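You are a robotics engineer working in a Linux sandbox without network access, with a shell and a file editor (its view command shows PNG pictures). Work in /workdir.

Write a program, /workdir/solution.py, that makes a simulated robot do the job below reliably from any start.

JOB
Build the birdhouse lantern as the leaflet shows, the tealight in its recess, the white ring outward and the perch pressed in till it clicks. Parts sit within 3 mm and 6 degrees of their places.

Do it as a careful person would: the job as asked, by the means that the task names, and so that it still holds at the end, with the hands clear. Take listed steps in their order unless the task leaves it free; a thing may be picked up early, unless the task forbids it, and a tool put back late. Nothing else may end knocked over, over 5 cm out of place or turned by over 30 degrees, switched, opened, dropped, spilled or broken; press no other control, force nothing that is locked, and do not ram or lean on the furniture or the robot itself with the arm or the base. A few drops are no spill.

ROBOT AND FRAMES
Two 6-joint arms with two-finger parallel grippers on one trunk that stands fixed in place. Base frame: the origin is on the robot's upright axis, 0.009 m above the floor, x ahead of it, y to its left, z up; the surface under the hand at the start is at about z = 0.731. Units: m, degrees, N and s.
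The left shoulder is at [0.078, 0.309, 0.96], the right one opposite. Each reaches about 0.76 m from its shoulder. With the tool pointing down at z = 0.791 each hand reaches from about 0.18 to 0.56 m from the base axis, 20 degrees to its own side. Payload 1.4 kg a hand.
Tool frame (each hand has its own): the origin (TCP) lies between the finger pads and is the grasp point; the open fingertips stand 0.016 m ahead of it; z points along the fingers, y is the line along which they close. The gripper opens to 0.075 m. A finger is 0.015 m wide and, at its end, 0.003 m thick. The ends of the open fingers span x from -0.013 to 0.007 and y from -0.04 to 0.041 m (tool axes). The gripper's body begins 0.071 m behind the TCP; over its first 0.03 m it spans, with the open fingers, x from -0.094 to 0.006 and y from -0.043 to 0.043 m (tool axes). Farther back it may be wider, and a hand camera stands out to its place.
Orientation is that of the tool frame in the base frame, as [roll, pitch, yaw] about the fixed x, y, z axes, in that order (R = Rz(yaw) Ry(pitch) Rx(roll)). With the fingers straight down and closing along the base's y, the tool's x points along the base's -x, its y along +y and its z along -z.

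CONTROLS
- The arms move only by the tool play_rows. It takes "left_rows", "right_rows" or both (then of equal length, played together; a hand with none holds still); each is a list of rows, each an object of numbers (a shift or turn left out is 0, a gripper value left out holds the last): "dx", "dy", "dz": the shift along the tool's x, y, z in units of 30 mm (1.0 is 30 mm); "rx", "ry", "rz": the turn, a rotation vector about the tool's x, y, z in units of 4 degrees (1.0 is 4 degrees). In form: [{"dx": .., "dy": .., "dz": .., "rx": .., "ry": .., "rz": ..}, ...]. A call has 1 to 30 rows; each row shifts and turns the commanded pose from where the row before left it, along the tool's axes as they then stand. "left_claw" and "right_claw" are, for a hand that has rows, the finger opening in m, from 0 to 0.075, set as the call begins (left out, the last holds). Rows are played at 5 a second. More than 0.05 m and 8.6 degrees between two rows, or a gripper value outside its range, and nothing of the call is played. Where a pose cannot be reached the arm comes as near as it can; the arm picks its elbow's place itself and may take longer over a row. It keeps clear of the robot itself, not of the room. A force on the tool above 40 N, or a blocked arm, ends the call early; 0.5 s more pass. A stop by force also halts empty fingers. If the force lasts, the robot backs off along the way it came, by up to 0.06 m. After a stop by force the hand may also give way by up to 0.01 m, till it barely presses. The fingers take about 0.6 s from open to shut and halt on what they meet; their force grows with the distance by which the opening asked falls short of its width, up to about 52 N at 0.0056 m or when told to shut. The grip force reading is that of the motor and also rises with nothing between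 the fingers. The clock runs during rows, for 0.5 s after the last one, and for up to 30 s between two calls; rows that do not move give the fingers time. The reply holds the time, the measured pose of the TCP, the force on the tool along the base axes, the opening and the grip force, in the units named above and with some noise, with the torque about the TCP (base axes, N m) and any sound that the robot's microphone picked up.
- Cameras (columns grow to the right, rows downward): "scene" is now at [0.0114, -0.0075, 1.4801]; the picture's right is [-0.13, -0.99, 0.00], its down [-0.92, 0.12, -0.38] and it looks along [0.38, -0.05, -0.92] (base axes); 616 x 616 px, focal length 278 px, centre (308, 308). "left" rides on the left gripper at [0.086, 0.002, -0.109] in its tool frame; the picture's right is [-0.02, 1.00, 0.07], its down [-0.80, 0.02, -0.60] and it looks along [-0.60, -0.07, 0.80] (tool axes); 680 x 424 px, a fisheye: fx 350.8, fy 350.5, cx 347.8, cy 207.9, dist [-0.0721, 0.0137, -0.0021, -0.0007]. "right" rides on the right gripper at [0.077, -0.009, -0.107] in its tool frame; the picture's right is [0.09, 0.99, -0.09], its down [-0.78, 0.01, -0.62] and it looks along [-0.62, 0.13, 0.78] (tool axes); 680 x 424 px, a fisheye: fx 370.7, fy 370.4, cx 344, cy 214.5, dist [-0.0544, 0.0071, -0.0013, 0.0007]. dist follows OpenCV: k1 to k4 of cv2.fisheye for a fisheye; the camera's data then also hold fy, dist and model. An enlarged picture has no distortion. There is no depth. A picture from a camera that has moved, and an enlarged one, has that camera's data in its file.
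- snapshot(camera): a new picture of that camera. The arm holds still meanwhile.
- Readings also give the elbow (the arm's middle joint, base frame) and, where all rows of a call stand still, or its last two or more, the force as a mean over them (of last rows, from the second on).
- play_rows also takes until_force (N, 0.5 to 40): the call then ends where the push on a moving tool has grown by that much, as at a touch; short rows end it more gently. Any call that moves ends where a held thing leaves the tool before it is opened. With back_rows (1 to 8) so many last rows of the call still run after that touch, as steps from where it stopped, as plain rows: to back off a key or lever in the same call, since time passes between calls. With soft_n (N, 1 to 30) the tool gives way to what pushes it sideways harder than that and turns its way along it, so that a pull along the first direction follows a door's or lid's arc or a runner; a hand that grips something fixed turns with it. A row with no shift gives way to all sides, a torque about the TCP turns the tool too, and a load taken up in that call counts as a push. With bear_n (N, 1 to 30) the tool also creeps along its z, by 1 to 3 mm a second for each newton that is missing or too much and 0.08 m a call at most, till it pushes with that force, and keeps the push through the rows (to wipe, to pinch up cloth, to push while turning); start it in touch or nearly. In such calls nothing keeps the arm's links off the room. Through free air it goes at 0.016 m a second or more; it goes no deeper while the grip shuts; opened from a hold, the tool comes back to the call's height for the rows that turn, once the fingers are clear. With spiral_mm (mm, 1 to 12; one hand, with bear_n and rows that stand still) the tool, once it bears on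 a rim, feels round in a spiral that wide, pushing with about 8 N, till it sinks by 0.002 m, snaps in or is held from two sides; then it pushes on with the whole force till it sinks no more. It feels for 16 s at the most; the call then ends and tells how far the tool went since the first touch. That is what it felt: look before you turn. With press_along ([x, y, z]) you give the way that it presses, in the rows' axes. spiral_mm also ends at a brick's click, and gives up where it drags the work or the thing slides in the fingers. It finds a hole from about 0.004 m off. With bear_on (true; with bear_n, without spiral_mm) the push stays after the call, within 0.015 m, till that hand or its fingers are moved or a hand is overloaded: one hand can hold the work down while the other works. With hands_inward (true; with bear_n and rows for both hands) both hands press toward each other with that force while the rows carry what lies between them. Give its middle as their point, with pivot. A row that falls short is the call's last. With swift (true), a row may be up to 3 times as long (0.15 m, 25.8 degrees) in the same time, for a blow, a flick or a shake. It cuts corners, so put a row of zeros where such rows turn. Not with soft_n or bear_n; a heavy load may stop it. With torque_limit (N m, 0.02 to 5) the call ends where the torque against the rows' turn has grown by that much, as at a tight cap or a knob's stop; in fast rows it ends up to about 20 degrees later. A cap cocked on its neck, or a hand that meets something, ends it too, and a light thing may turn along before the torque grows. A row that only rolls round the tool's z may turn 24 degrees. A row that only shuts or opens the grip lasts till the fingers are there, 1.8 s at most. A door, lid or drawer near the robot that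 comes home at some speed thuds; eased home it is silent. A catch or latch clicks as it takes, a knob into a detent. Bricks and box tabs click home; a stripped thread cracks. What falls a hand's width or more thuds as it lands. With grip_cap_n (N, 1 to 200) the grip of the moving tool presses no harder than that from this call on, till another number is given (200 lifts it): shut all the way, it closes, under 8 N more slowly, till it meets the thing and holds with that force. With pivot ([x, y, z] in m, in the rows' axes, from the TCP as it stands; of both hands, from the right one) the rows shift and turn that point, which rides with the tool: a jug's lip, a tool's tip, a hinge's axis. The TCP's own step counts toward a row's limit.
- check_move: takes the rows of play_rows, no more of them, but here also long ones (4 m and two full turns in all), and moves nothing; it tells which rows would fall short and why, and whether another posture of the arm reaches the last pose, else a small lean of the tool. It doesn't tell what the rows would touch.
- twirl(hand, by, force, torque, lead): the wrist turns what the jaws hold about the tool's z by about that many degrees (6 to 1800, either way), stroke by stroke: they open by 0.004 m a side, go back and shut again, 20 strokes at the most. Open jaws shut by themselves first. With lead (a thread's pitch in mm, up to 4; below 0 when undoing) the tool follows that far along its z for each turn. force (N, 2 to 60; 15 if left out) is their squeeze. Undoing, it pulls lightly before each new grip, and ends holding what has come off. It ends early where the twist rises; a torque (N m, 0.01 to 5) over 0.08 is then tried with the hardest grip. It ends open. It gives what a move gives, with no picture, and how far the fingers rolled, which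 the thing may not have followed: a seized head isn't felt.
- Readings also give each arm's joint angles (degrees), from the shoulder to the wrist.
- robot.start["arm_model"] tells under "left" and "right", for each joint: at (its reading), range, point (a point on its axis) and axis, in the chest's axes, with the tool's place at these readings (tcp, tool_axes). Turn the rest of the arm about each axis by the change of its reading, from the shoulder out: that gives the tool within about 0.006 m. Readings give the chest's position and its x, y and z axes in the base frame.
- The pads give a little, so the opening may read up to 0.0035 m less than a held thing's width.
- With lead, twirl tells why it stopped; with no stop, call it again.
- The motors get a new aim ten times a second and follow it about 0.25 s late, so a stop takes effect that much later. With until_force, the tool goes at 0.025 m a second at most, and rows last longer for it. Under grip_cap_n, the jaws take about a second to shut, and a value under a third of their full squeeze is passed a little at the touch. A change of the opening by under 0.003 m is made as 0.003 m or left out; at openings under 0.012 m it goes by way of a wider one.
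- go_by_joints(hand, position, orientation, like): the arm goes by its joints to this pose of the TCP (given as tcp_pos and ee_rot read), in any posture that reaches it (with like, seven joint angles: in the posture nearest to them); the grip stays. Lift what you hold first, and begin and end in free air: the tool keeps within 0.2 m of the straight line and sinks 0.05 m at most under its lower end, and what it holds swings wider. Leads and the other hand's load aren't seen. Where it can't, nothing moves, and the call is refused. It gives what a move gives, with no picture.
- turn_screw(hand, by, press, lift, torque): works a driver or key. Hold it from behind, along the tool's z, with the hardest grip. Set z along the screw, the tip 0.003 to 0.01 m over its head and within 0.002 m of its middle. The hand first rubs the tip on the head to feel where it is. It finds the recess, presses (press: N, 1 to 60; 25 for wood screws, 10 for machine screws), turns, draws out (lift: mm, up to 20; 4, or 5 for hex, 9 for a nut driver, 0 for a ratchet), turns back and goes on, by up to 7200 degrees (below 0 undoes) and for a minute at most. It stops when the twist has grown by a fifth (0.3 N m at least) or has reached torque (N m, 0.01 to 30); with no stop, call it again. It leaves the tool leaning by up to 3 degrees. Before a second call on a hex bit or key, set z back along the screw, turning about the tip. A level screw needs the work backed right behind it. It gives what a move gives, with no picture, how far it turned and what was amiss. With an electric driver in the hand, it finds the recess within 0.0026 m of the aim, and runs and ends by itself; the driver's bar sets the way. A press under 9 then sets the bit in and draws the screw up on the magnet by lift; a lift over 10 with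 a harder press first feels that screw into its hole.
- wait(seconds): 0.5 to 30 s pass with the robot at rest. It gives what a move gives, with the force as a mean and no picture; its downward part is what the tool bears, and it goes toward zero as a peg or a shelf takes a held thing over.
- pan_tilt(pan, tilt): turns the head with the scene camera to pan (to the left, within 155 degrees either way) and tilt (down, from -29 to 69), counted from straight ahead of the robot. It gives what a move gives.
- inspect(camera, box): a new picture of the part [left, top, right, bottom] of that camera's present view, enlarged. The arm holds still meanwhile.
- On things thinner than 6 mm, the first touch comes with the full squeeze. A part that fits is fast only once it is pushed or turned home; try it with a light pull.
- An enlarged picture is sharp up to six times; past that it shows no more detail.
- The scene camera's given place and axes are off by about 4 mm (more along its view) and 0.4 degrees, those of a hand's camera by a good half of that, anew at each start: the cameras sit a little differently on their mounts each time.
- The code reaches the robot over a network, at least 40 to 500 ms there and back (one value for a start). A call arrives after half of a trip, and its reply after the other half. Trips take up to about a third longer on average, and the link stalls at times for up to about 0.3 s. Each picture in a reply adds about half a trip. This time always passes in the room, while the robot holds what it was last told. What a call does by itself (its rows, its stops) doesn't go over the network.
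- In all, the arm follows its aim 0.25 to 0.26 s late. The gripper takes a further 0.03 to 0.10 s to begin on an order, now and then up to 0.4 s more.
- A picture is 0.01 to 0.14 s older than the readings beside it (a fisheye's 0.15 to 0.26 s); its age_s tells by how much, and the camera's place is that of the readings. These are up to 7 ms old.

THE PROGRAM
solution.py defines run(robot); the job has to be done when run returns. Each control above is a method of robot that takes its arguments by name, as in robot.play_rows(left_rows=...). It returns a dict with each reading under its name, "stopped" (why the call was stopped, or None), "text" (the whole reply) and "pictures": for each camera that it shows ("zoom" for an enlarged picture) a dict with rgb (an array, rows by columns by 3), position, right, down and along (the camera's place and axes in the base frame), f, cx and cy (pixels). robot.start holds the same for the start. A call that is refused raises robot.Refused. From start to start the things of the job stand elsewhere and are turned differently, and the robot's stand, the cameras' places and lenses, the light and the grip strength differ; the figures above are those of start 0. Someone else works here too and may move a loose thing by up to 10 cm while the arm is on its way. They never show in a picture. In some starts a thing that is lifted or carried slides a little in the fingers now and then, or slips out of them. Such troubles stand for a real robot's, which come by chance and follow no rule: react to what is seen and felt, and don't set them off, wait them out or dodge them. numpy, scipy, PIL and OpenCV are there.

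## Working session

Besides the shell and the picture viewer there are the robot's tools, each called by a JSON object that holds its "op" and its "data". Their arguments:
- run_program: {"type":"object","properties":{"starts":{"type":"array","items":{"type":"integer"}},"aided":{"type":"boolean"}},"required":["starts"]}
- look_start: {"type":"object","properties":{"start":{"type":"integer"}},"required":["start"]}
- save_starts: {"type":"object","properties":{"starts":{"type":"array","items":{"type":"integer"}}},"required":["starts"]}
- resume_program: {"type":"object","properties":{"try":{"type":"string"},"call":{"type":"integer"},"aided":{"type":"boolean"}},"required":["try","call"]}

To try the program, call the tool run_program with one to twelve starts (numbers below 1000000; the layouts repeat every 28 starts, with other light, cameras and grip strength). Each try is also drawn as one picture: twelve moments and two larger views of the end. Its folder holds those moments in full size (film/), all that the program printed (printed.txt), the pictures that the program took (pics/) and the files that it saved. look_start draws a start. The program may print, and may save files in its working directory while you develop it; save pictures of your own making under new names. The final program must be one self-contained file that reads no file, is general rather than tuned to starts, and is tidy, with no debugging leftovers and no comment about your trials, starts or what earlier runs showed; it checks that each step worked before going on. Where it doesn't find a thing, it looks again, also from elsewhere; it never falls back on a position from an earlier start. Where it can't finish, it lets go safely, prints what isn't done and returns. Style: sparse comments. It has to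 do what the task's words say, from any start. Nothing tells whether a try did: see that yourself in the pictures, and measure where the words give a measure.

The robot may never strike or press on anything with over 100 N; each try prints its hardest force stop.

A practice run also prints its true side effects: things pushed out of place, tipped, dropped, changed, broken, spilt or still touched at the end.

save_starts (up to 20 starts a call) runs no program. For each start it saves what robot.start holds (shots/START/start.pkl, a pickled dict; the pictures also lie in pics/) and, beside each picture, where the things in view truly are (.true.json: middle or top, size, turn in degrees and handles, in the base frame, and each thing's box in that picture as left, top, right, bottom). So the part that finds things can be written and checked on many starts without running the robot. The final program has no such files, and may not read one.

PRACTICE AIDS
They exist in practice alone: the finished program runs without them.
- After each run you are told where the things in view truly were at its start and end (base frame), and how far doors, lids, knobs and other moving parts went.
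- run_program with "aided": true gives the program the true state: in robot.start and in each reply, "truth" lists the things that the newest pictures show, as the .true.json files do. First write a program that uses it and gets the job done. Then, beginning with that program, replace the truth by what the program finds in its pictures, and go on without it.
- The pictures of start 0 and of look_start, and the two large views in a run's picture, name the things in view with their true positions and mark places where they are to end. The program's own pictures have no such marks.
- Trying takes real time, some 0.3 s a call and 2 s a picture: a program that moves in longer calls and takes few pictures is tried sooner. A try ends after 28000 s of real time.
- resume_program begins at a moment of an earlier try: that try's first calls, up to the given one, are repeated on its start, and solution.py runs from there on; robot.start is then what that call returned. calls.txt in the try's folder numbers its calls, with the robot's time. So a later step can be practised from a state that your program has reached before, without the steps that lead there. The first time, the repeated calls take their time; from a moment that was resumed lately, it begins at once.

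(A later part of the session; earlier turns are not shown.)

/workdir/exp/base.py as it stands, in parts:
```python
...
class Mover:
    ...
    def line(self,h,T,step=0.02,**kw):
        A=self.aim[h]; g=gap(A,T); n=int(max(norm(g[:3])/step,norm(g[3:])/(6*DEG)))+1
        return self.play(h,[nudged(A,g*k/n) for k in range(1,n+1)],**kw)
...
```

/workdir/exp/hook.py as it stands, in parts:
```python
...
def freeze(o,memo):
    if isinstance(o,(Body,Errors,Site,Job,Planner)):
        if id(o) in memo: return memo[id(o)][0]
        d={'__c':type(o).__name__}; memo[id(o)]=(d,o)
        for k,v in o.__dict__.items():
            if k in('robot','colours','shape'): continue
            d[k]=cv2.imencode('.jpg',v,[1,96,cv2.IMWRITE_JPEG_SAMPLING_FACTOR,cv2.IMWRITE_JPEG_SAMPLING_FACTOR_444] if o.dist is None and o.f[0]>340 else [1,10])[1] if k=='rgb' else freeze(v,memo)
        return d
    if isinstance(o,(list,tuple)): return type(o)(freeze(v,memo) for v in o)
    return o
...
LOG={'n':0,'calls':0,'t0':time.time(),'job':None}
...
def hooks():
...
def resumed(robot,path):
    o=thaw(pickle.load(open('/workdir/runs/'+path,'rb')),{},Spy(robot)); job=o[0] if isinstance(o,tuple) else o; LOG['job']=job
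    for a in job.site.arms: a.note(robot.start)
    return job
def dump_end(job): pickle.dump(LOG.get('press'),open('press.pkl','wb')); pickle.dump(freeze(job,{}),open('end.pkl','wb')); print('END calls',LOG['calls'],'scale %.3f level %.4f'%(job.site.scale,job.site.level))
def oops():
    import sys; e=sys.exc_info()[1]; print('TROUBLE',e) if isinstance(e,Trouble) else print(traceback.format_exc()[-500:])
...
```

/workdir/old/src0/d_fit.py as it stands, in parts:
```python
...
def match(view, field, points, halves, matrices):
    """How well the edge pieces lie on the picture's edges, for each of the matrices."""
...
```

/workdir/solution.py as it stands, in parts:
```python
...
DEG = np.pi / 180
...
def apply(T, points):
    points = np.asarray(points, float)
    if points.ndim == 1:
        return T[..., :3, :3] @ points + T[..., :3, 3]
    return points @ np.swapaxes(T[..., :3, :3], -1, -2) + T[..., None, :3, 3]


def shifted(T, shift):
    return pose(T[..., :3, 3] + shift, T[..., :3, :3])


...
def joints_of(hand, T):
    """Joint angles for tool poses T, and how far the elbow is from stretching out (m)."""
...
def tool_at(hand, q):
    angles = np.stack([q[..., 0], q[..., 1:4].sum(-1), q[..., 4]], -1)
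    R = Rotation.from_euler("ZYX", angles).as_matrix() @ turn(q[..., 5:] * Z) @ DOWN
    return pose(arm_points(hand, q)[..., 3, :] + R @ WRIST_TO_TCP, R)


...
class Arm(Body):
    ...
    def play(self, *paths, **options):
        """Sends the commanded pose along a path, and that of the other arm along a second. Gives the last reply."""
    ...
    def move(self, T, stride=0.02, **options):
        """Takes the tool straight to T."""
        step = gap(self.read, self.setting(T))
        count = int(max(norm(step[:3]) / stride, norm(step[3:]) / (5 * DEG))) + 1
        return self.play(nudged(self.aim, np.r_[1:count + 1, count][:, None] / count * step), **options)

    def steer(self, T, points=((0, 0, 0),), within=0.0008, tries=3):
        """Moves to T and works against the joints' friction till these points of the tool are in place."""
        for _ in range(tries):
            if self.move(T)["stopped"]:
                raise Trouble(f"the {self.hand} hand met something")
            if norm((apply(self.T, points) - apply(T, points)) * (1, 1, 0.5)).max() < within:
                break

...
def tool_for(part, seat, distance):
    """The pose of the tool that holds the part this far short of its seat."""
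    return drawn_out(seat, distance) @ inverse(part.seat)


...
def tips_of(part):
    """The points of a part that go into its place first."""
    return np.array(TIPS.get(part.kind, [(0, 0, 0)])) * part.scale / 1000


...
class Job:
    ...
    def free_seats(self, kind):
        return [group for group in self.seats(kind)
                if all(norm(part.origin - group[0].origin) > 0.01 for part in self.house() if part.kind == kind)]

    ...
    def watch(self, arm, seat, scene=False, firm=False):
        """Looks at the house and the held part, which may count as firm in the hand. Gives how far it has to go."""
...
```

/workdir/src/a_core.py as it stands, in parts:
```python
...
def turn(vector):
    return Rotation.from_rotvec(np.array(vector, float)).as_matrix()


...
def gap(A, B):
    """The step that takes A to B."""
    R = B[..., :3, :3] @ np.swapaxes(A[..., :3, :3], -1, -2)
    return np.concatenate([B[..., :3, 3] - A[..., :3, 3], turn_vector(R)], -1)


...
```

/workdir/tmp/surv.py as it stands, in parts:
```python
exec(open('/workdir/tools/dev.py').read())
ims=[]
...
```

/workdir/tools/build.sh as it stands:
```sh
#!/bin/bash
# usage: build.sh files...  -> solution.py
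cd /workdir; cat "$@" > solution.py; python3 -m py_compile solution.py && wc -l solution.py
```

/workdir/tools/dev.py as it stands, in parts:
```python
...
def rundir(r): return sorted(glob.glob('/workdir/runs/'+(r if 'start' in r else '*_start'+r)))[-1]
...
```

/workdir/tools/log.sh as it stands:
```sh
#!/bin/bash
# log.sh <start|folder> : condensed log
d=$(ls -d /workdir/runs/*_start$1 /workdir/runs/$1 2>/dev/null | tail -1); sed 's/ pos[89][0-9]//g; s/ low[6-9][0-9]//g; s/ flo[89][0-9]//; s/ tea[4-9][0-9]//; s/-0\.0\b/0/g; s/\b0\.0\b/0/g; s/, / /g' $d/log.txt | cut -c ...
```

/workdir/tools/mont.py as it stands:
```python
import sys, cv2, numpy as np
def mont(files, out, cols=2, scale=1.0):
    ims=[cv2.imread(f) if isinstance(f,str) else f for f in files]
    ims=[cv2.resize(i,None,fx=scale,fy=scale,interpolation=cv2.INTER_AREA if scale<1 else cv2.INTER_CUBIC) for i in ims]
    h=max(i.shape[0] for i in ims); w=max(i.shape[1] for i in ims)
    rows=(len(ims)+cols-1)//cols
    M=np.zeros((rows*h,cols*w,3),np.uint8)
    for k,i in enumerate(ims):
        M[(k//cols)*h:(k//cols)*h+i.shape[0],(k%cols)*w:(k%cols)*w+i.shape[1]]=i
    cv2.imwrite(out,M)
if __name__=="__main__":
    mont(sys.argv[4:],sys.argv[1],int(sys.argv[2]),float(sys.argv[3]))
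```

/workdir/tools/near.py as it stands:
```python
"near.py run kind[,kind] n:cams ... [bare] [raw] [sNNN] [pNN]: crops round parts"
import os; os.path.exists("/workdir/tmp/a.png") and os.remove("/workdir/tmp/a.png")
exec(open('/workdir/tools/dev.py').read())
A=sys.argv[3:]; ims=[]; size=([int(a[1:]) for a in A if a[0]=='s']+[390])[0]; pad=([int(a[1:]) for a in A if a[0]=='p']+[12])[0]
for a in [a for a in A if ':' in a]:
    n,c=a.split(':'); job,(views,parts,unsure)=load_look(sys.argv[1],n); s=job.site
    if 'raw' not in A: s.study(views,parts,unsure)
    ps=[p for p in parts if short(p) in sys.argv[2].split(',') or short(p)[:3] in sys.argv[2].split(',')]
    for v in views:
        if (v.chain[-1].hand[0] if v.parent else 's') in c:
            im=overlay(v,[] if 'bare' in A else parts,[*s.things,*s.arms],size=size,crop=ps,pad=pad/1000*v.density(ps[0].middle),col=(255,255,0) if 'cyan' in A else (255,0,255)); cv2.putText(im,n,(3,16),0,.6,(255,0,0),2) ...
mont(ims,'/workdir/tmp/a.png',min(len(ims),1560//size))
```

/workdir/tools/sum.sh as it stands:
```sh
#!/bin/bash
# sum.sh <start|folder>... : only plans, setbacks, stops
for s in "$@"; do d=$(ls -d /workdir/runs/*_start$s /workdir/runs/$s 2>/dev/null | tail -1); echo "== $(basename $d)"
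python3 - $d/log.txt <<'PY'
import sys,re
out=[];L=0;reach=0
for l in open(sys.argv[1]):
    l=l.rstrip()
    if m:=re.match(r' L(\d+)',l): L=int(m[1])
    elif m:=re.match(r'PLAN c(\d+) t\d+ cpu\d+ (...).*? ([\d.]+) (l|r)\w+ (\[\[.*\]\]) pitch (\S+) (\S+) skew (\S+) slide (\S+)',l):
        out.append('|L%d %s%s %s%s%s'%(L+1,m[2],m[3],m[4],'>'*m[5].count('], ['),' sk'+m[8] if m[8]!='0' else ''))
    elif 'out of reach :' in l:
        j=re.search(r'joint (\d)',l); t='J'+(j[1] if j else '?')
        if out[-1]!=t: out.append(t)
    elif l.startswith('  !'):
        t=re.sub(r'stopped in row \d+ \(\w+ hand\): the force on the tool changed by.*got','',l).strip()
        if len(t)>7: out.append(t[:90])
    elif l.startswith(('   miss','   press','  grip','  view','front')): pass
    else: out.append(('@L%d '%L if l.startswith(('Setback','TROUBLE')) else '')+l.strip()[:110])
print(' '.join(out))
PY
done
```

{"op": "run_program", "data": {"starts": [0,1,27,4,8,14]}}

```text
start 0: the program ran to its end; ended at 745 s after 606 calls; force stops 0; side effects: none; picture: runs/035_start0/film.png
truly, at the start (base frame, m): birdhouse floor middle [0.311, -0.108, 0.74], turned 170.0 degrees; corner post middle [0.56, 0.193, 0.785], turned 153.0 degrees; corner post middle [0.625, 0.167, 0.785], turned 159.0 degrees; corner post middle [0.537, 0.134, 0.785], turned 69.0 degrees; corner post middle [0.602, 0.108, 0.785], turned 162.0 degrees; entrance wall middle [0.544, -0.217, 0.802], turned -112.0 degrees; low wall middle [0.481, -0.191, 0.779], turned 68.0 degrees; low wall middle [0.436, -0.302, 0.779], turned 68.0 degrees; gable wall middle [0.499, -0.327, 0.802], turned -112.0 degrees; roof middle [0.367, 0.125, 0.771], turned -35.0 degrees; wooden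 bird middle [0.588, -0.051, 0.757], turned -135.0 degrees; battery tealight middle [0.311, -0.298, 0.751], turned 70.0 degrees; perch middle [0.327, -0.216, 0.738], turned -100.0 degrees; wall rack middle [0.492, -0.26, 0.741], turned -112.0 degrees; warp roller middle [0.344, 0.355, 0.747], turned 22.0 degrees; bead cup middle [0.382, 0.517, 0.742], turned -46.0 degrees
truly, at the end (base frame, m): birdhouse floor middle [0.312, -0.103, 0.74], turned 170.0 degrees; corner post middle [0.357, -0.156, 0.785], turned -101.0 degrees; corner post middle [0.252, -0.138, 0.785], turned 171.0 degrees; entrance wall middle [0.305, -0.147, 0.814], turned -10.0 degrees; low wall middle [0.365, -0.113, 0.791], turned 80.0 degrees; low wall middle [0.26, -0.095, 0.791], turned 80.0 degrees; gable wall middle [0.32, -0.06, 0.814], turned 170.0 degrees; roof middle [0.313, -0.103, 0.863], turned 170.0 degrees; wooden bird middle [0.308, -0.103, 0.917], turned -9.0 degrees; battery tealight middle [0.312, -0.103, 0.762], turned 67.0 degrees; perch middle [0.302, -0.166, 0.79], turned 171.0 degrees; napkin holder middle [0.315, -0.53, 0.745], turned -96.0 degrees; warp roller middle [0.344, 0.355, 0.747], turned 22.0 degrees; bead cup middle [0.382, 0.517, 0.742], turned -46.0 degrees

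start 1: the program ran to its end; ended at 676 s after 526 calls; force stops 0; side effects: bh perch is still touched; picture: runs/035_start1/film.png
truly, at the start (base frame, m): birdhouse floor middle [0.312, 0.074, 0.741], turned -172.0 degrees; corner post middle [0.413, 0.413, 0.786], turned -91.0 degrees; corner post middle [0.484, 0.412, 0.786], turned 179.0 degrees; corner post middle [0.413, 0.349, 0.786], turned 89.0 degrees; corner post middle [0.483, 0.348, 0.786], turned 179.0 degrees; entrance wall middle [0.566, 0.025, 0.804], turned -96.0 degrees; low wall middle [0.499, 0.032, 0.781], turned -97.0 degrees; low wall middle [0.484, -0.087, 0.781], turned 84.0 degrees; gable wall middle [0.552, -0.094, 0.804], turned -96.0 degrees; roof middle [0.258, 0.255, 0.773], turned 101.0 degrees; wooden bird middle [0.357, 0.3, 0.759], turned -86.0 degrees; battery tealight middle [0.503, 0.152, 0.752], turned -139.0 degrees; perch middle [0.33, -0.057, 0.74], turned -73.0 degrees; napkin holder middle [0.412, -0.383, 0.747], turned -79.0 degrees; post rack middle [0.448, 0.327, 0.741], turned -91.0 degrees; warp roller middle [0.273, 0.441, 0.748], turned -18.0 degrees
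truly, at the end (base frame, m): birdhouse floor middle [0.312, 0.075, 0.741], turned -171.0 degrees; corner post middle [0.253, 0.11, 0.786], turned 99.0 degrees; corner post middle [0.358, 0.128, 0.786], turned 9.0 degrees; corner post middle [0.267, 0.022, 0.786], turned -170.0 degrees; corner post middle [0.372, 0.039, 0.786], turned -81.0 degrees; entrance wall middle [0.32, 0.031, 0.816], turned 9.0 degrees; low wall middle [0.365, 0.084, 0.793], turned -80.0 degrees; low wall middle [0.26, 0.066, 0.793], turned 99.0 degrees; gable wall middle [0.306, 0.119, 0.816], turned -170.0 degrees; roof middle [0.258, 0.255, 0.773], turned 101.0 degrees; wooden bird middle [0.357, 0.3, 0.759], turned -86.0 degrees; battery tealight middle [0.312, 0.075, 0.764], turned 21.0 degrees; perch middle [0.09, 0.502, 1.02], turned 172.0 degrees; warp roller middle [0.183, 0.434, 0.748], turned -6.0 degrees; warp roller middle [0.273, 0.441, 0.748], turned -18.0 degrees; spring comb middle [0.332, 0.538, 0.75], turned 51.0 degrees

start 27: the program ran to its end; ended at 890 s after 742 calls; force stops 0; side effects: none; picture: runs/035_start27/film.png
truly, at the start (base frame, m): birdhouse floor middle [0.336, -0.038, 0.758], turned 163.0 degrees; corner post middle [0.493, 0.291, 0.801], turned 81.0 degrees; corner post middle [0.56, 0.281, 0.801], turned 171.0 degrees; corner post middle [0.483, 0.23, 0.801], turned 81.0 degrees; corner post middle [0.55, 0.219, 0.801], turned 171.0 degrees; entrance wall middle [0.548, -0.081, 0.819], turned -98.0 degrees; low wall middle [0.483, -0.072, 0.796], turned 82.0 degrees; low wall middle [0.467, -0.187, 0.796], turned 82.0 degrees; gable wall middle [0.533, -0.196, 0.819], turned -98.0 degrees; roof middle [0.355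, 0.176, 0.788], turned -87.0 degrees; wooden bird middle [0.572, 0.376, 0.774], turned -81.0 degrees; battery tealight middle [0.261, -0.244, 0.769], turned 73.0 degrees; perch middle [0.326, -0.176, 0.757], turned -101.0 degrees; warp roller middle [0.279, 0.371, 0.766], turned 22.0 degrees; warp roller middle [0.382, 0.382, 0.766], turned -7.0 degrees; wall rack middle [0.51, -0.134, 0.759], turned -98.0 degrees
truly, at the end (base frame, m): birdhouse floor middle [0.335, -0.042, 0.758], turned 163.0 degrees; corner post middle [0.373, -0.098, 0.801], turned -110.0 degrees; corner post middle [0.273, -0.069, 0.801], turned 166.0 degrees; corner post middle [0.397, -0.015, 0.801], turned -15.0 degrees; corner post middle [0.298, 0.014, 0.801], turned 71.0 degrees; entrance wall middle [0.348, -0.001, 0.83], turned 163.0 degrees; low wall middle [0.286, -0.028, 0.807], turned 73.0 degrees; low wall middle [0.385, -0.057, 0.807], turned 73.0 degrees; gable wall middle [0.324, -0.083, 0.83], turned 163.0 degrees; roof middle [0.336, -0.043, 0.878], turned 164.0 degrees; wooden bird middle [0.34, -0.044, 0.93], turned 163.0 degrees; battery tealight middle [0.335, -0.043, 0.78], turned 64.0 degrees; perch middle [0.353, 0.017, 0.807], turned 163.0 degrees; bead cup middle [0.274, 0.618, 0.76], turned -53.0 degrees; warp roller middle [0.279, 0.371, 0.766], turned 22.0 degrees; napkin holder middle [0.359, -0.489, 0.763], turned -89.0 degrees

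start 4: the program ran to its end; ended at 1114 s after 822 calls; force stops 0; side effects: none; picture: runs/035_start4/film.png
truly, at the start (base frame, m): birdhouse floor middle [0.352, -0.044, 0.748], turned -166.0 degrees; corner post middle [0.455, 0.263, 0.787], turned 85.0 degrees; corner post middle [0.517, 0.258, 0.787], turned -87.0 degrees; corner post middle [0.451, 0.207, 0.787], turned 1.0 degrees; corner post middle [0.513, 0.202, 0.787], turned 172.0 degrees; entrance wall middle [0.553, -0.152, 0.803], turned -77.0 degrees; low wall middle [0.494, -0.165, 0.783], turned 103.0 degrees; low wall middle [0.517, -0.268, 0.783], turned 103.0 degrees; gable wall middle [0.576, -0.255, 0.803], turned -77.0 degrees; roof middle [0.299, 0.188, 0.776], turned -109.0 degrees; wooden bird middle [0.503, -0.007, 0.763], turned -128.0 degrees; battery tealight middle [0.284, -0.22, 0.758], turned 136.0 degrees; perch middle [0.429, -0.234, 0.747], turned -69.0 degrees; napkin holder middle [0.451, -0.505, 0.754], turned -84.0 degrees; post rack middle [0.48, 0.185, 0.748], turned -95.0 degrees; warp roller middle [0.28, 0.373, 0.756], turned 14.0 degrees
truly, at the end (base frame, m): birdhouse floor middle [0.353, -0.041, 0.748], turned -167.0 degrees; corner post middle [0.39, 0.008, 0.787], turned 15.0 degrees; corner post middle [0.408, -0.069, 0.787], turned -77.0 degrees; corner post middle [0.316, -0.09, 0.787], turned -165.0 degrees; low wall middle [0.306, -0.051, 0.793], turned -76.0 degrees; low wall middle [0.399, -0.03, 0.793], turned -77.0 degrees; gable wall middle [0.344, -0.002, 0.814], turned 13.0 degrees; roof middle [0.353, -0.039, 0.857], turned -167.0 degrees; wooden bird middle [0.567, 0.024, 0.746], turned -23.0 degrees;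 battery tealight middle [0.353, -0.042, 0.768], turned 157.0 degrees; perch middle [0.366, -0.097, 0.793], turned 13.0 degrees; bead cup middle [0.144, 0.518, 0.751], turned -29.0 degrees; thumb nut middle [0.147, 0.642, 0.748], turned -130.0 degrees; warp roller middle [0.191, 0.381, 0.756], turned 25.0 degrees; warp roller middle [0.28, 0.373, 0.756], turned 14.0 degrees; thumb nut middle [0.171, 0.741, 0.748], turned -81.0 degrees

start 8: the program ran to its end; ended at 1287 s after 990 calls; force stops 0; side effects: bh perch is still touched; picture: runs/035_start8/film.png
truly, at the start (base frame, m): birdhouse floor middle [0.474, -0.013, 0.739], turned 169.0 degrees; corner post middle [0.572, 0.253, 0.78], turned -15.0 degrees; corner post middle [0.634, 0.231, 0.78], turned 161.0 degrees; corner post middle [0.552, 0.197, 0.78], turned 70.0 degrees; corner post middle [0.613, 0.175, 0.78], turned 160.0 degrees; entrance wall middle [0.514, -0.189, 0.797], turned -102.0 degrees; low wall middle [0.452, -0.175, 0.775], turned 78.0 degrees; low wall middle [0.428, -0.282, 0.775], turned 78.0 degrees; gable wall middle [0.49, -0.296, 0.797], turned -102.0 degrees; roof middle [0.436, 0.208, 0.768], turned 66.0 degrees; wooden bird middle [0.313, 0.257, 0.755], turned -144.0 degrees; battery tealight middle [0.244, -0.146, 0.749], turned 129.0 degrees; perch middle [0.383, -0.174, 0.738], turned -108.0 degrees; warp roller middle [0.365, 0.462, 0.747], turned -5.0 degrees; bead cup middle [0.433, 0.61, 0.742], turned -150.0 degrees; warp roller middle [0.483, 0.375, 0.747], turned -18.0 degrees
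truly, at the end (base frame, m): birdhouse floor middle [0.473, -0.012, 0.739], turned 169.0 degrees; corner post middle [0.514, -0.063, 0.78], turned -101.0 degrees; corner post middle [0.417, -0.043, 0.78], turned 168.0 degrees; corner post middle [0.53, 0.018, 0.78], turned -11.0 degrees; corner post middle [0.433, 0.038, 0.78], turned 78.0 degrees; entrance wall middle [0.482, 0.027, 0.808], turned 169.0 degrees; low wall middle [0.425, -0.003, 0.786], turned 79.0 degrees; low wall middle [0.521, -0.023, 0.786], turned 79.0 degrees; gable wall middle [0.466, -0.054, 0.808], turned 169.0 degrees; roof middle [0.436, 0.208, 0.768], turned 66.0 degrees; wooden bird middle [0.313, 0.257, 0.755], turned -144.0 degrees; battery tealight middle [0.473, -0.013, 0.76], turned -65.0 degrees; perch middle [0.086, -0.507, 1.018], turned 8.0 degrees; napkin holder middle [0.267, -0.49, 0.744], turned -102.0 degrees; warp roller middle [0.365, 0.462, 0.747], turned -5.0 degrees

start 14: the program ran to its end; ended at 894 s after 660 calls; force stops 0; side effects: none; picture: runs/035_start14/film.png
truly, at the start (base frame, m): birdhouse floor middle [0.486, 0.117, 0.755], turned -166.0 degrees; corner post middle [0.57, 0.396, 0.796], turned 174.0 degrees; corner post middle [0.634, 0.387, 0.796], turned 172.0 degrees; corner post middle [0.562, 0.338, 0.796], turned -1.0 degrees; corner post middle [0.626, 0.329, 0.796], turned 172.0 degrees; entrance wall middle [0.499, -0.17, 0.812], turned -113.0 degrees; low wall middle [0.484, -0.045, 0.791], turned 67.0 degrees; low wall middle [0.442, -0.145, 0.791], turned 67.0 degrees; gable wall middle [0.542, -0.069, 0.812], turned -113.0 degrees; roof middle [0.443, 0.375, 0.784], turned -116.0 degrees; wooden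 bird middle [0.292, 0.086, 0.771], turned -91.0 degrees; battery tealight middle [0.351, 0.044, 0.765], turned -144.0 degrees; perch middle [0.326, -0.102, 0.754], turned -132.0 degrees; napkin holder middle [0.265, -0.351, 0.761], turned -104.0 degrees; bead handle middle [0.417, -0.478, 0.765], turned -7.0 degrees; bead handle middle [0.475, -0.333, 0.765], turned 9.0 degrees
truly, at the end (base frame, m): birdhouse floor middle [0.486, 0.117, 0.755], turned -165.0 degrees; corner post middle [0.523, 0.169, 0.796], turned 16.0 degrees; corner post middle [0.448, 0.065, 0.796], turned -165.0 degrees; corner post middle [0.543, 0.09, 0.796], turned -76.0 degrees; corner post middle [0.428, 0.145, 0.796], turned 103.0 degrees; entrance wall middle [0.476, 0.156, 0.823], turned -165.0 degrees; low wall middle [0.533, 0.13, 0.802], turned 105.0 degrees; low wall middle [0.438, 0.105, 0.802], turned 104.0 degrees; gable wall middle [0.495, 0.078, 0.823], turned -165.0 degrees; roof middle [0.443, 0.375, 0.784], turned -116.0 degrees; wooden bird middle [0.292, 0.086, 0.771], turned -91.0 degrees; battery tealight middle [0.486, 0.116, 0.776], turned -139.0 degrees; perch middle [0.574, 0.102, 0.754], turned 15.0 degrees; leaflet middle [0.745, 0.071, 0.886], turned -110.0 degrees; post rack middle [0.591, 0.315, 0.755], turned -98.0 degrees; wall rack middle [0.505, -0.105, 0.756], turned -101.0 degrees
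```

```bash
cd /workdir && tools/sum.sh 0 1 27 4 8 14
```

```text
== 035_start0
|L1 tea0.2 r |L9 pos0.1 l |L17 pos0.6 l |L25 pos3.1 l sk-10 |L33 pos3.7 r sk-5 |L41 low0.0 r |L49 low0.1 r |L59 ent3.2 r sk5 |L67 gab0.0 r |L75 per15.2 r> @L76 Setback: the fingers missed the perch |L77 per14.5 r>> sk-5 !c501 heard: snap |L93 roo0.1 l |L101 bir8.4 r> UNDONE [] END calls 606 scale 1.064 level 0.7330
== 035_start1
|L1 tea0.2 l |L9 pos0.0 l |L17 pos0.0 l |L25 pos0.0 l |L33 pos0.0 l |L41 low0.1 r |L49 low0.2 l |L57 ent3.0 l sk5 |L65 gab1.8 r |L73 per5.2 l @L76 Setback: the house can't be held from behind |L77 per4.5 l @L77 Setback: the house can't be held from behind |L78 per4.5 l @L78 Setback: the house can't be held from behind |L79 per4.5 l @L79 Setback: the house can't be held from behind |L80 per4.4 l @L80 Setback: the house can't be held from behind |L81 per4.4 l @L81 Setback: the house can't be held from behind |L82 per4.5 l @L82 Setback: the house can't be held from behind UNDONE ['perch', 'roof', 'bird'] END calls 526 scale 1.075 level 0.7311
== 035_start27
|L1 tea0.2 r |L9 pos0.0 l |L17 pos0.0 l |L25 pos0.1 l |L35 pos1.3 l |L47 low0.1 r |L59 low0.1 r |L71 ent0.7 r |L83 gab0.0 r |L91 per5.3 l sk15 @L102 Setback: the perch or its place is not where it should be |L103 per0.7 l @L107 Setback: the perch or its place is not where it should be |L108 per0.7 l !c660 heard: snap |L115 roo0.0 l |L123 bir3.8 l sk-10 UNDONE [] END calls 742 scale 1.032 level 0.7504
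== 035_start4
|L1 tea0.2 r |L9 pos0.0 l |L17 pos0.0 l |L25 pos0.0 l @L46 Setback: the post does not go in |L47 pos0.0 l |L52 pos0.0 l |L64 low0.1 r |L72 low0.1 r |L82 ent2.1 l |L92 gab2.2 r sk5 |L100 per11.2 r>> !c667 heard: snap |L115 roo0.9 l |L124 bir5.7 l sk20 !c751 heard: thud @L131 Setback: the bird did not stay in its place refound bird 0.8538207497159929 [0.5786 0.0472 0.731 ] 90.00001444586493 @L131 Setback: the bird is out of reach @L131 Setback: the bird is out of reach @L131 Setback: the bird is out of reach @L131 Setback: the bird is out of reach @L131 Setback: the bird is out of reach UNDONE ['bird'] END calls 822 scale 0.942 level 0.7248
== 035_start8
|L1 tea0.4 l |L13 pos0.1 l |L27 pos0.1 l |L39 pos0.7 l |L47 pos1.7 l @L68 Setback: the post does not go in |L69 pos2.2 l |L90 low0.1 r |L98 low2.4 r |L110 ent1.9 r |L124 gab0.1 r |L134 per7.1 r> @L135 Setback: the fingers missed the perch |L136 per7.1 r> @L137 Setback: the fingers missed the perch |L138 per7.1 r> @L138 Setback: the perch is not where it was |L139 per7.0 r sk-5 @L141 Setback: no clear way for the left hand |L142 per14.5 r>> @L147 Setback: no clear way for the left hand |L148 per14.5 r>> @L153 Setback: no clear way for the left hand UNDONE ['perch', 'roof', 'bird'] END calls 990 scale 0.983 level 0.7322
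== 035_start14
|L1 tea0.2 l |L13 pos0.1 l |L21 pos0.1 l |L29 pos0.3 l @L28 Setback: the post faces another way |L29 pos0.1 l |L46 pos0.3 l |L54 low2.8 r |L65 low3.6 l sk10 !c369 left hand out of reach, : row 1 (row 1: the arm can't take that pose from this postu |L75 ent0.3 r |L83 gab0.2 r |L91 per3.8 r @L96 Setback: the perch or its place is not where it should be |L97 per4.2 r @L100 Setback: the perch or its place is not where it should be |L101 per4.4 r @L103 Setback: the perch or its place is not where it should be |L104 per4.6 r @L107 Setback: the perch or its place is not where it should be !c660 heard: thud stopped in row 8 (right hand): the held thing left the tool; the command @L107 TROUBLE the perch slipped out of the fingers UNDONE ['perch', 'roof', 'bird'] END calls 660 scale 0.971 level 0.7406
```

```bash
cd /workdir; cat > tools/part.sh <<'EOF'
#!/bin/bash
# part.sh start from to
/workdir/tools/log.sh $1 | awk -v a=$2 -v b=$3 '/^ L[0-9]/{n=substr($1,2)+0} n>=a&&n<=b' | sed 's/stopped in row \([0-9]*\) (\(.\)[a-z]* hand): the force on the tool changed.*/touch r\1/' | awk '/^   miss/{sub(/^ +miss/," M"); printf "%s",$0; next} {printf "\n%s",$0}' | sed 's/ | /|/g'; echo
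EOF
chmod +x tools/part.sh; tools/part.sh 4 25 36; tools/part.sh 8 47 56; python tools/near.py 4 'pos*' 29:slr 30:lr 31:lr 32:r s390 p8
```

```text
 L25 c134 sl posR96 l[0.7 0.4 2.2|0.7 -0.4 0.2] pos[0.2 -0.3 0|-0.3 -0.1 0]
 L26 c136 l
  grip c139 18.1 mm 52.7 N
  grip c141 18.1 mm 53.2 N
 L27 c142 l pos*89 pos*[-2.2 -0.7 -0.5|0.7 -0.1 0.1]
 L28 c146 slr pos*94 l[1.3 -0.1 -1.1|0.4 -0.8 0.1] pos*[0.7 0.4 -1.0|-0.2 0.1 -0.3] M [1.2 -1.3 23.2] [0.1 -0.9 0.5] [0 3 0]
 L29 c151 slr pos*92 pos*[0.1 0.2 0|0 0.3 0.1] M [-0.5 0.5 4.0] [0.6 0 -0.1] [-2 5 -1]
  !c158 touch r6
 L30 c160 lr pos*95 pos*[0.4 -0.1 -0.1|-0.4 0.4 -0.2] M [0.5 0.6 -0.4] [0.3 -0.4 0.3] [-1 0 1]
 L31 c166 slr pos*95 pos*[-0.5 -0.1 0.5|0.2 -1.0 0.3] M [-1.0 1.2 3.2] [-0.5 0.3 -0.4] [1 -5 -1]
  !c173 touch r5
 L32 c175 lr pos*95 pos*[1.0 0.2 -0.4|-0.3 1.2 -0.1] M [2.6 0.4 0.3] [1.0 -0.7 0.4] [1 -2 2]
 L33 c181 slr pos*97 l[-1.6 -0.8 0.3|-0.1 0.2 -0.2] pos*[-1.1 0.1 0.2|0.1 -1.3 0.1] M [-1.7 -2.4 5.9] [-1.5 0.4 -0.4] [-1 2 -1]
  !c188 touch r7
 L34 c190 lr pos*94 pos*[0.5 -0.2 -0.3|-0.2 1.1 0] M [0.4 0.7 -0.4] [1.0 -0.2 0.3] [-1 1 1]
 L35 c196 slr pos*94 pos*[-0.1 0.4 -0.3|0.1 -0.9 0.1] M [-1.3 -1.0 5.1] [-1.1 0.3 -0.3] [2 -4 0]
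  !c203 touch r4
 L36 c205 lr pos*94 pos*[-0.1 -0.1 0.1|-0.1 0.8 -0.1] M [1.3 2.1 0.4] [1.1 -0.3 0.4] [0 1 0]

 L47 c269 sl posR97 l[0.6 -3.4 2.5|-0.8 0 -0.5] posR[1.0 0.5 -1.5|0 0 0.1] pos[0.3 -0.3 0|0 -0.3 -0.3]
 L48 c271 l l[-0.5 -1.4 -0.6|-0.2 0.1 -0.2]
  grip c273 18.9 mm 59.8 N
  grip c275 18.9 mm 60.4 N
 L49 c276 l pos*98 pos*[0.7 -0.5 0.6|1.1 0.2 0]
 L50 c280 slr pos*98 l[-3.7 -3.9 3.6|-0.2 0.3 -0.3] r[-1.0 0.4 1.1|0 0 -0.1] flo[-0.3 -0.1 1.3|0 0 -0.1] pos*[1.1 -0.1 0.2|-1.0 0.1 -0.7] M [-4.9 3.7 22.9] [0 0.2 0.8] [0 -5 0]
 L51 c286 slr pos*98 pos*[-0.3 0.5 -0.5|-0.4 0.1 0] M [-1.0 -1.2 5.6] [-0.4 0.2 0.1] [0 -4 0]
  !c293 touch r4
 L52 c295 lr flo77 pos*97 pos*[0.1 -0.1 -0.5|0.1 0.7 0.3] M [-0.1 -1.4 3.0] [-0.4 -0.5 0] [1 6 0]
 L53 c301 slr pos*96 pos*[0.1 0 0.4|-0.3 -0.4 -0.2] M [-1.9 0 5.3] [-0.1 0.6 0.2] [0 2 -1]
  !c308 touch r7
 L54 c310 lr flo79 pos*96 pos*[0.3 0.8 -0.7|-0.3 0.7 0.1] M [1.0 -0.8 -0.7] [-0.3 -0.6 0.1] [2 8 -1]
 L55 c316 slr pos*97 pos*[-0.5 -0.2 0.6|0.1 -0.6 0] M [-0.3 2.9 0.5] [0.6 0.7 -0.2] [-2 -7 1]
  !c323 touch r4
 L56 c325 lr flo77 pos*97 l[1.5 1.4 0.5|0.1 -0.2 0.2] pos*[0.1 0.3 -0.5|0.1 0.5 0.1] M [3.0 -2.4 2.0] [-0.5 -0.5 0.2] [1 6 1]
```

View /workdir/tmp/a.png

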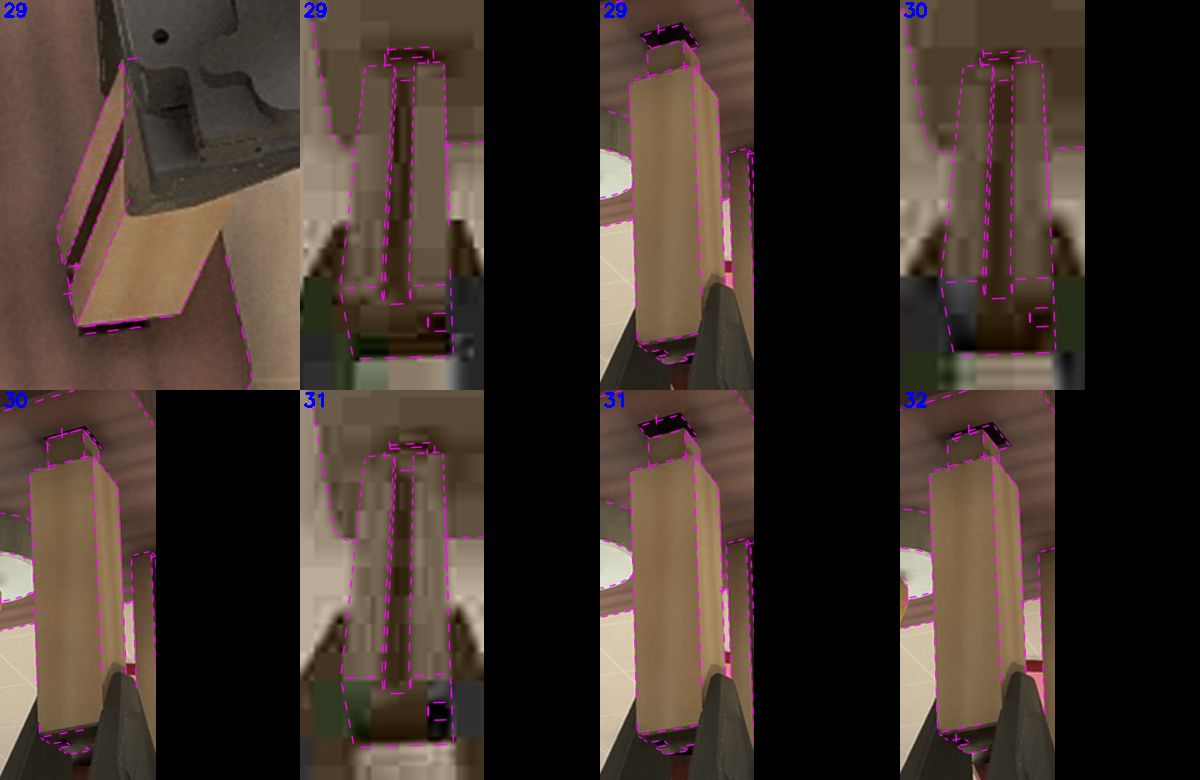

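```bash
cd /workdir && sed -i 's/if o.dist is None and o.f\[0\]>340 else \[1,10\]/if o.dist is None and (o.f[0]>340 or o.parent) else [1,10]/' exp/hook.py; sed -n '152,175p' runs/035_start4/calls.txt | cut -c1-200; for s in 0 1 27 4 8 14; do python3 - runs/035_start$s/log.txt <<'EOF'
import sys,re
out=[]
for l in open(sys.argv[1]):
    if m:=re.match(r'PLAN c\d+ t\d+ cpu\d+ (...).* (l|r)\w+ \[\[.*pitch (\S+) (\S+)',l): out.append([m[1]+m[2]+m[4],0])
    elif re.match(r' L\d+ c\d+ slr',l) and out: out[-1][1]+=1
print(' '.join('%s:%d'%(a,b-1) for a,b in out if not a.startswith('per')))
EOF
done
```

```text
152 228.0 s play_rows
153 229.2 s play_rows
154 230.5 s play_rows
155 231.7 s play_rows
156 233.0 s play_rows
157 234.2 s play_rows
158 236.1 s play_rows
159 236.5 s inspect
160 237.0 s inspect
161 238.7 s play_rows
162 239.9 s play_rows
163 241.1 s play_rows
164 241.5 s inspect
165 242.0 s inspect
166 242.4 s inspect
167 244.2 s play_rows
168 245.5 s play_rows
169 246.7 s play_rows
170 247.9 s play_rows
171 249.2 s play_rows
172 250.5 s play_rows
173 252.4 s play_rows
174 252.7 s inspect
175 253.2 s inspect
tear-10:1 posl40:1 posl40:1 posl40:1 posr60:1 lowr0:1 lowr10:2 entr0:1 gabr20:1 rool30:1 birr50:1
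teal-10:1 posl0:1 posl0:1 posl0:1 posl0:1 lowr10:1 lowl40:1 entl-40:1 gabr30:1
tear-10:1 posl10:1 posl20:1 posl30:2 posl0:3 lowr10:3 lowr10:3 entr30:3 gabr20:1 rool20:1 birl30:1
tear0:1 posl0:1 posl0:1 posl10:9 posl10:1 posl20:3 lowr10:1 lowr10:2 entl60:2 gabr30:1 rool10:1 birl40:1
teal-20:3 posl30:4 posl40:3 posl30:1 posl50:9 posl52:9 lowr20:1 lowr30:3 entr30:4 gabr30:2
teal0:3 posl30:1 posl40:1 posl40:-1 posl30:5 posl40:1 lowr40:2 lowl30:2 entr60:1 gabr50:1
```

```bash
cd /workdir && cat > exp/t2.py <<'EOF'

def run(robot):
    hooks(); job=resumed(robot,'035_start8/look050.pkl'); LOG['calls']=280; a,b=job.site.arms; p=a.load; s=job.site; D=[]
    try:
        seat=job.free_seats('post')[0][0]; job.watch(a,seat,True); rng=np.random.default_rng(0); q0=joints_of(a.hand,a.aim)[0]; dq=np.zeros(6)
        for k in range(70):
            dq=0.8*dq+rng.normal(size=6)*np.array([.15,.15,.15,.3,.3,.4])*DEG
            T=tool_at(a.hand,q0+dq); a.play([T,T]); D.append((a.aim,a.read))
            if k%10==9:
                for _ in range(2): a.play([T,T]); D.append((a.aim,a.read))
        pickle.dump(D,open('fine.pkl','wb'))
        for off in ((1.5,0,0),(0,-2,0),(-1,1,0)):
            tips=apply(p.seat,tips_of(p)); a.steer(tool_for(p,seat,0.016),tips); job.watch(a,seat)
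            a.steer(shifted(tool_for(p,seat,0.0125),np.array(off)/1000),tips); t0=a.play([a.aim])['time']
            r=a.play([a.aim]*3,bear_n=6,spiral_mm=3,press_along=[float(v) for v in -a.read[2,:3]]); print('spiral',r['time']-t0); a.aim=a.read
            job.watch(a,seat)
            a.move(shifted(a.T,Z*0.016),0.004)
    except Exception: oops()
    dump_end(job)
EOF
tools/build.sh src/*.py exp/hook.py exp/t2.py; sed -i 's/\[:170\])/[:260])/' exp/hook.py solution.py
```

```text
2011 solution.py
```

{"op": "resume_program", "data": {"try": "035_start8", "call": 280}}

```text
start 8: the program ran to its end; ended at 527 s after 124 calls; force stops 0; side effects: bh post0 is still touched; picture: runs/036_start8/film.png
truly, at the start (base frame, m): birdhouse floor middle [0.474, -0.013, 0.739], turned 169.0 degrees; corner post middle [0.572, 0.253, 0.78], turned -15.0 degrees; corner post middle [0.634, 0.231, 0.78], turned 161.0 degrees; corner post middle [0.552, 0.197, 0.78], turned 70.0 degrees; corner post middle [0.613, 0.175, 0.78], turned 160.0 degrees; entrance wall middle [0.514, -0.189, 0.797], turned -102.0 degrees; low wall middle [0.452, -0.175, 0.775], turned 78.0 degrees; low wall middle [0.428, -0.282, 0.775], turned 78.0 degrees; gable wall middle [0.49, -0.296, 0.797], turned -102.0 degrees; roof middle [0.436, 0.208, 0.768], turned 66.0 degrees; wooden bird middle [0.313, 0.257, 0.755], turned -144.0 degrees; battery tealight middle [0.244, -0.146, 0.749], turned 129.0 degrees; perch middle [0.383, -0.174, 0.738], turned -108.0 degrees; warp roller middle [0.365, 0.462, 0.747], turned -5.0 degrees; bead cup middle [0.433, 0.61, 0.742], turned -150.0 degrees; warp roller middle [0.483, 0.375, 0.747], turned -18.0 degrees
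truly, at the end (base frame, m): birdhouse floor middle [0.473, -0.013, 0.739], turned 169.0 degrees; corner post middle [0.514, -0.062, 0.79], turned -101.0 degrees; corner post middle [0.417, -0.044, 0.78], turned 171.0 degrees; corner post middle [0.529, 0.018, 0.78], turned -11.0 degrees; corner post middle [0.433, 0.037, 0.78], turned 79.0 degrees; entrance wall middle [0.514, -0.189, 0.797], turned -102.0 degrees; low wall middle [0.452, -0.175, 0.775], turned 78.0 degrees; low wall middle [0.428, -0.282, 0.775], turned 78.0 degrees; gable wall middle [0.49, -0.296, 0.797], turned -102.0 degrees; roof middle [0.436, 0.208, 0.768], turned 66.0 degrees; wooden bird middle [0.313, 0.257, 0.755], turned -144.0 degrees; battery tealight middle [0.473, -0.013, 0.76], turned -64.0 degrees; perch middle [0.383, -0.174, 0.738], turned -108.0 degrees; leaflet middle [0.724, -0.001, 0.868], turned -105.0 degrees; wall rack middle [0.473, -0.236, 0.74], turned -102.0 degrees; post rack middle [0.576, 0.169, 0.739], turned -109.0 degrees
```

```bash
cd /workdir && W=300 tools/part.sh 8 0 99; cat > tmp/c.py <<'EOF'
exec(open('/workdir/tools/dev.py').read())
D=pickle.load(open(rundir('8')+'/fine.pkl','rb'))
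A=joints_of('left',np.array([d[0] for d in D]))[0]/DEG; Q=joints_of('left',np.array([d[1] for d in D]))[0]/DEG
ims=[]
for j in range(6):
    im=np.full((330,500,3),255,np.uint8); x=A[1:,j]-Q[:-1,j]; y=Q[1:,j]-Q[:-1,j]; x=x-np.mean(A[:,j]-Q[:,j]); k=400 if j<3 else 170
    for g in np.arange(-2,2.01,0.2): cv2.line(im,(int(250+g*k),0),(int(250+g*k),330),(225,)*3); cv2.line(im,(0,int(165-g*k)),(500,int(165-g*k)),(225,)*3)
    for i,(a,b) in enumerate(zip(x,y)): cv2.circle(im,(int(250+a*k),int(165-b*k)),3,(0,0,255) if abs(A[i+1]-A[i]).max()<1e-6 else (200,0,0),-1)
    cv2.putText(im,'J%d mean %.2f'%(j+1,np.mean(A[:,j]-Q[:,j])),(5,20),0,.6,0,1); ims.append(im)
mont(ims,'tmp/a.png',3)
EOF
python tmp/c.py
```

```text
 L1 c283 slr pos*98 l[-3.9 -4.2 3.3|-0.2 0.3 -0.4] r[-1.4 0.3 1.3|0 0 -0.1] flo[-0.4 -0.1 1.4|0 0 -0.1] pos*[0.7 0.2 -0.4|-1.3 0.2 -0.7] M [-4.6 3.6 22.6] [-0.1 0.1 1.0] [0 -1 0]
 L2 c372 lr flo78 pos*98 pos*[-0.1 1.1 -0.2|-0.3 0.7 0.7] M [-1.9 -3.1 9.3] [-0.9 -0.6 -0.1] [1 7 0]
  !c377 the left tool went since the first touch: [-0.0011 0.0001 -0.0005]
spiral 17.80000000000001
 L3 c379 lr flo77 pos*95 l[1.1 -0.2 1.7|-0.3 -0.2 0] pos*[0.5 0 -0.9|-0.3 0 -0.3] M [-2.1 -3.4 0.4] [-1.8 3.2 -0.9] [1 7 6]
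 L4 c385 lr flo78 pos*97 l[0.5 1.7 -1.8|0.3 0.2 0.3] pos*[0.5 -0.1 0.2|0.1 0.3 0.2] M [3.3 0.1 1.2] [0.2 -0.7 0.1] [0 1 0]
  !c390 the left tool went since the first touch: [-0.0002 0.0003 -0.0006]
spiral 17.899999999999977
 L5 c392 lr flo78 pos*95 l[-0.7 -2.4 2.4|-0.4 -0.1 -0.2] pos*[0.6 0.2 -1.4|-0.3 0.1 -0.3] M [-7.3 -1.6 0.2] [-1.3 4.2 -1.3] [0 -4 8]
 L6 c398 lr flo77 pos*97 l[0.8 2.1 -1.8|0.4 0.1 0.2] pos*[-0.7 -0.1 1.4|0.7 0.2 0.5] M [2.6 -1.4 4.9] [0 -0.6 -0.4] [1 6 1]
  !c401 the left tool went since the first touch: [0.0004 -0.001 -0.0112] stopped in row 3 (left hand): it sank and bears again or is held from two sides; the commanded pose is now the measured one
spiral 3.2000000000000455
 L7 c403 lr flo78 pos*95 pos*[-0.8 0.1 -0.6|-0.4 1.2 0] M [0.3 -0.2 -10.0] [-0.1 -0.7 0.1] [1 -4 3]
END calls 404 scale 0.980 level 0.7341
```

View /workdir/tmp/a.png

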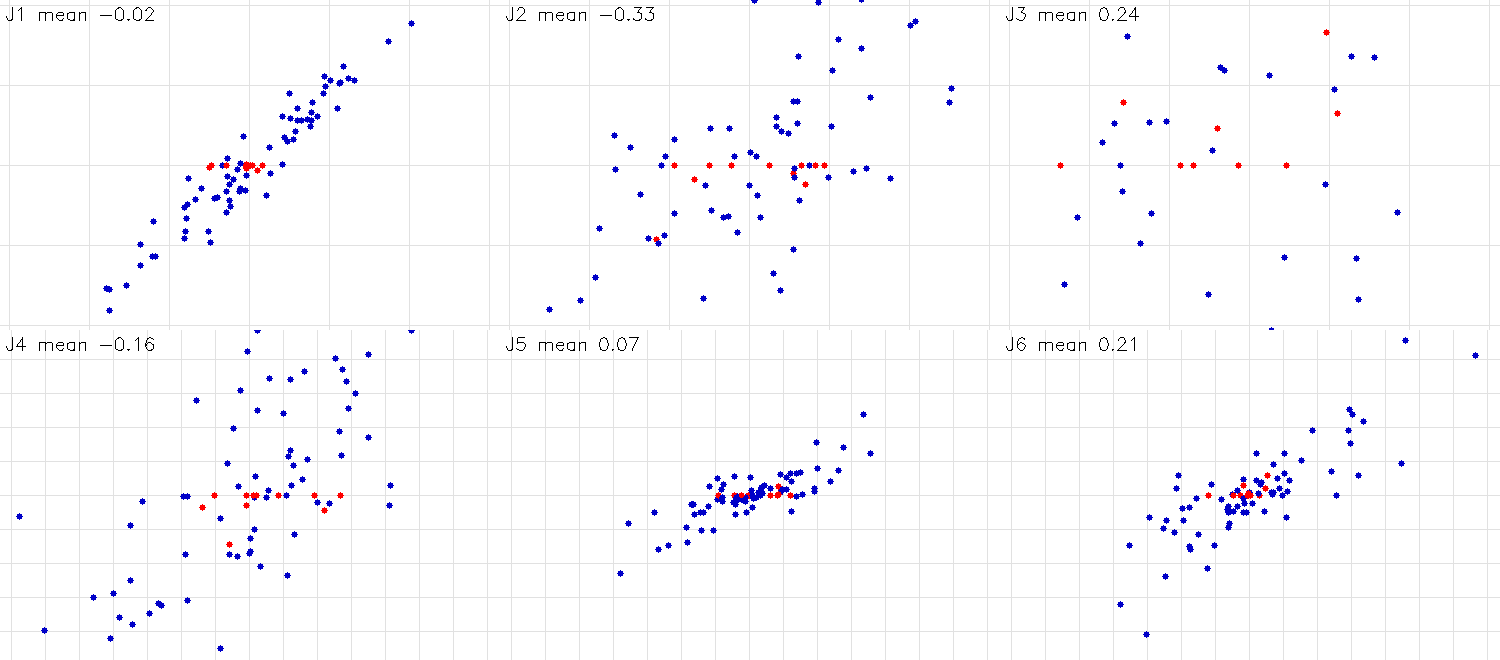

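```bash
cd /workdir && cat > tmp/c.py <<'EOF'
exec(open('/workdir/tools/dev.py').read())
D=pickle.load(open(rundir('036_start8')+'/fine.pkl','rb'))
A=np.array([d[0] for d in D]); Q=np.array([d[1] for d in D]); u=np.r_[[1000]*3,[1/DEG]*3]
print((joints_of('left',Q[0])[0]/DEG).round(), joints_of('left',Q[0])[1])
sw=turn(Z*joints_of('left',Q[0])[0][0]); F=np.kron(np.eye(2),sw)
a=gap(A[0],A)@F*u; q=gap(A[0],Q)@F*u
im=np.full((900,1500,3),255,np.uint8)
for j in range(6):
    k=8 if j<3 else 45
    for s,c in ((a,(200,0,0)),(q,(0,0,255))): cv2.polylines(im,[np.c_[np.arange(len(s))*17+20,75+150*j-k*(s[:,j]-a[:,j].mean())].astype(np.int32)],False,c,1,cv2.LINE_AA)
print((a-q).mean(0),(a-q).std(0))
cv2.imwrite('tmp/a.png',im)
EOF
python tmp/c.py
```

```text
[-29.  62. -43. -41. -48. -64.] 0.021007073501184026
[ 0.1019 -0.0292  1.9347  0.0142 -0.0971  0.138 ] [0.6761 0.6272 1.4928 0.1886 0.218  0.1546]
```

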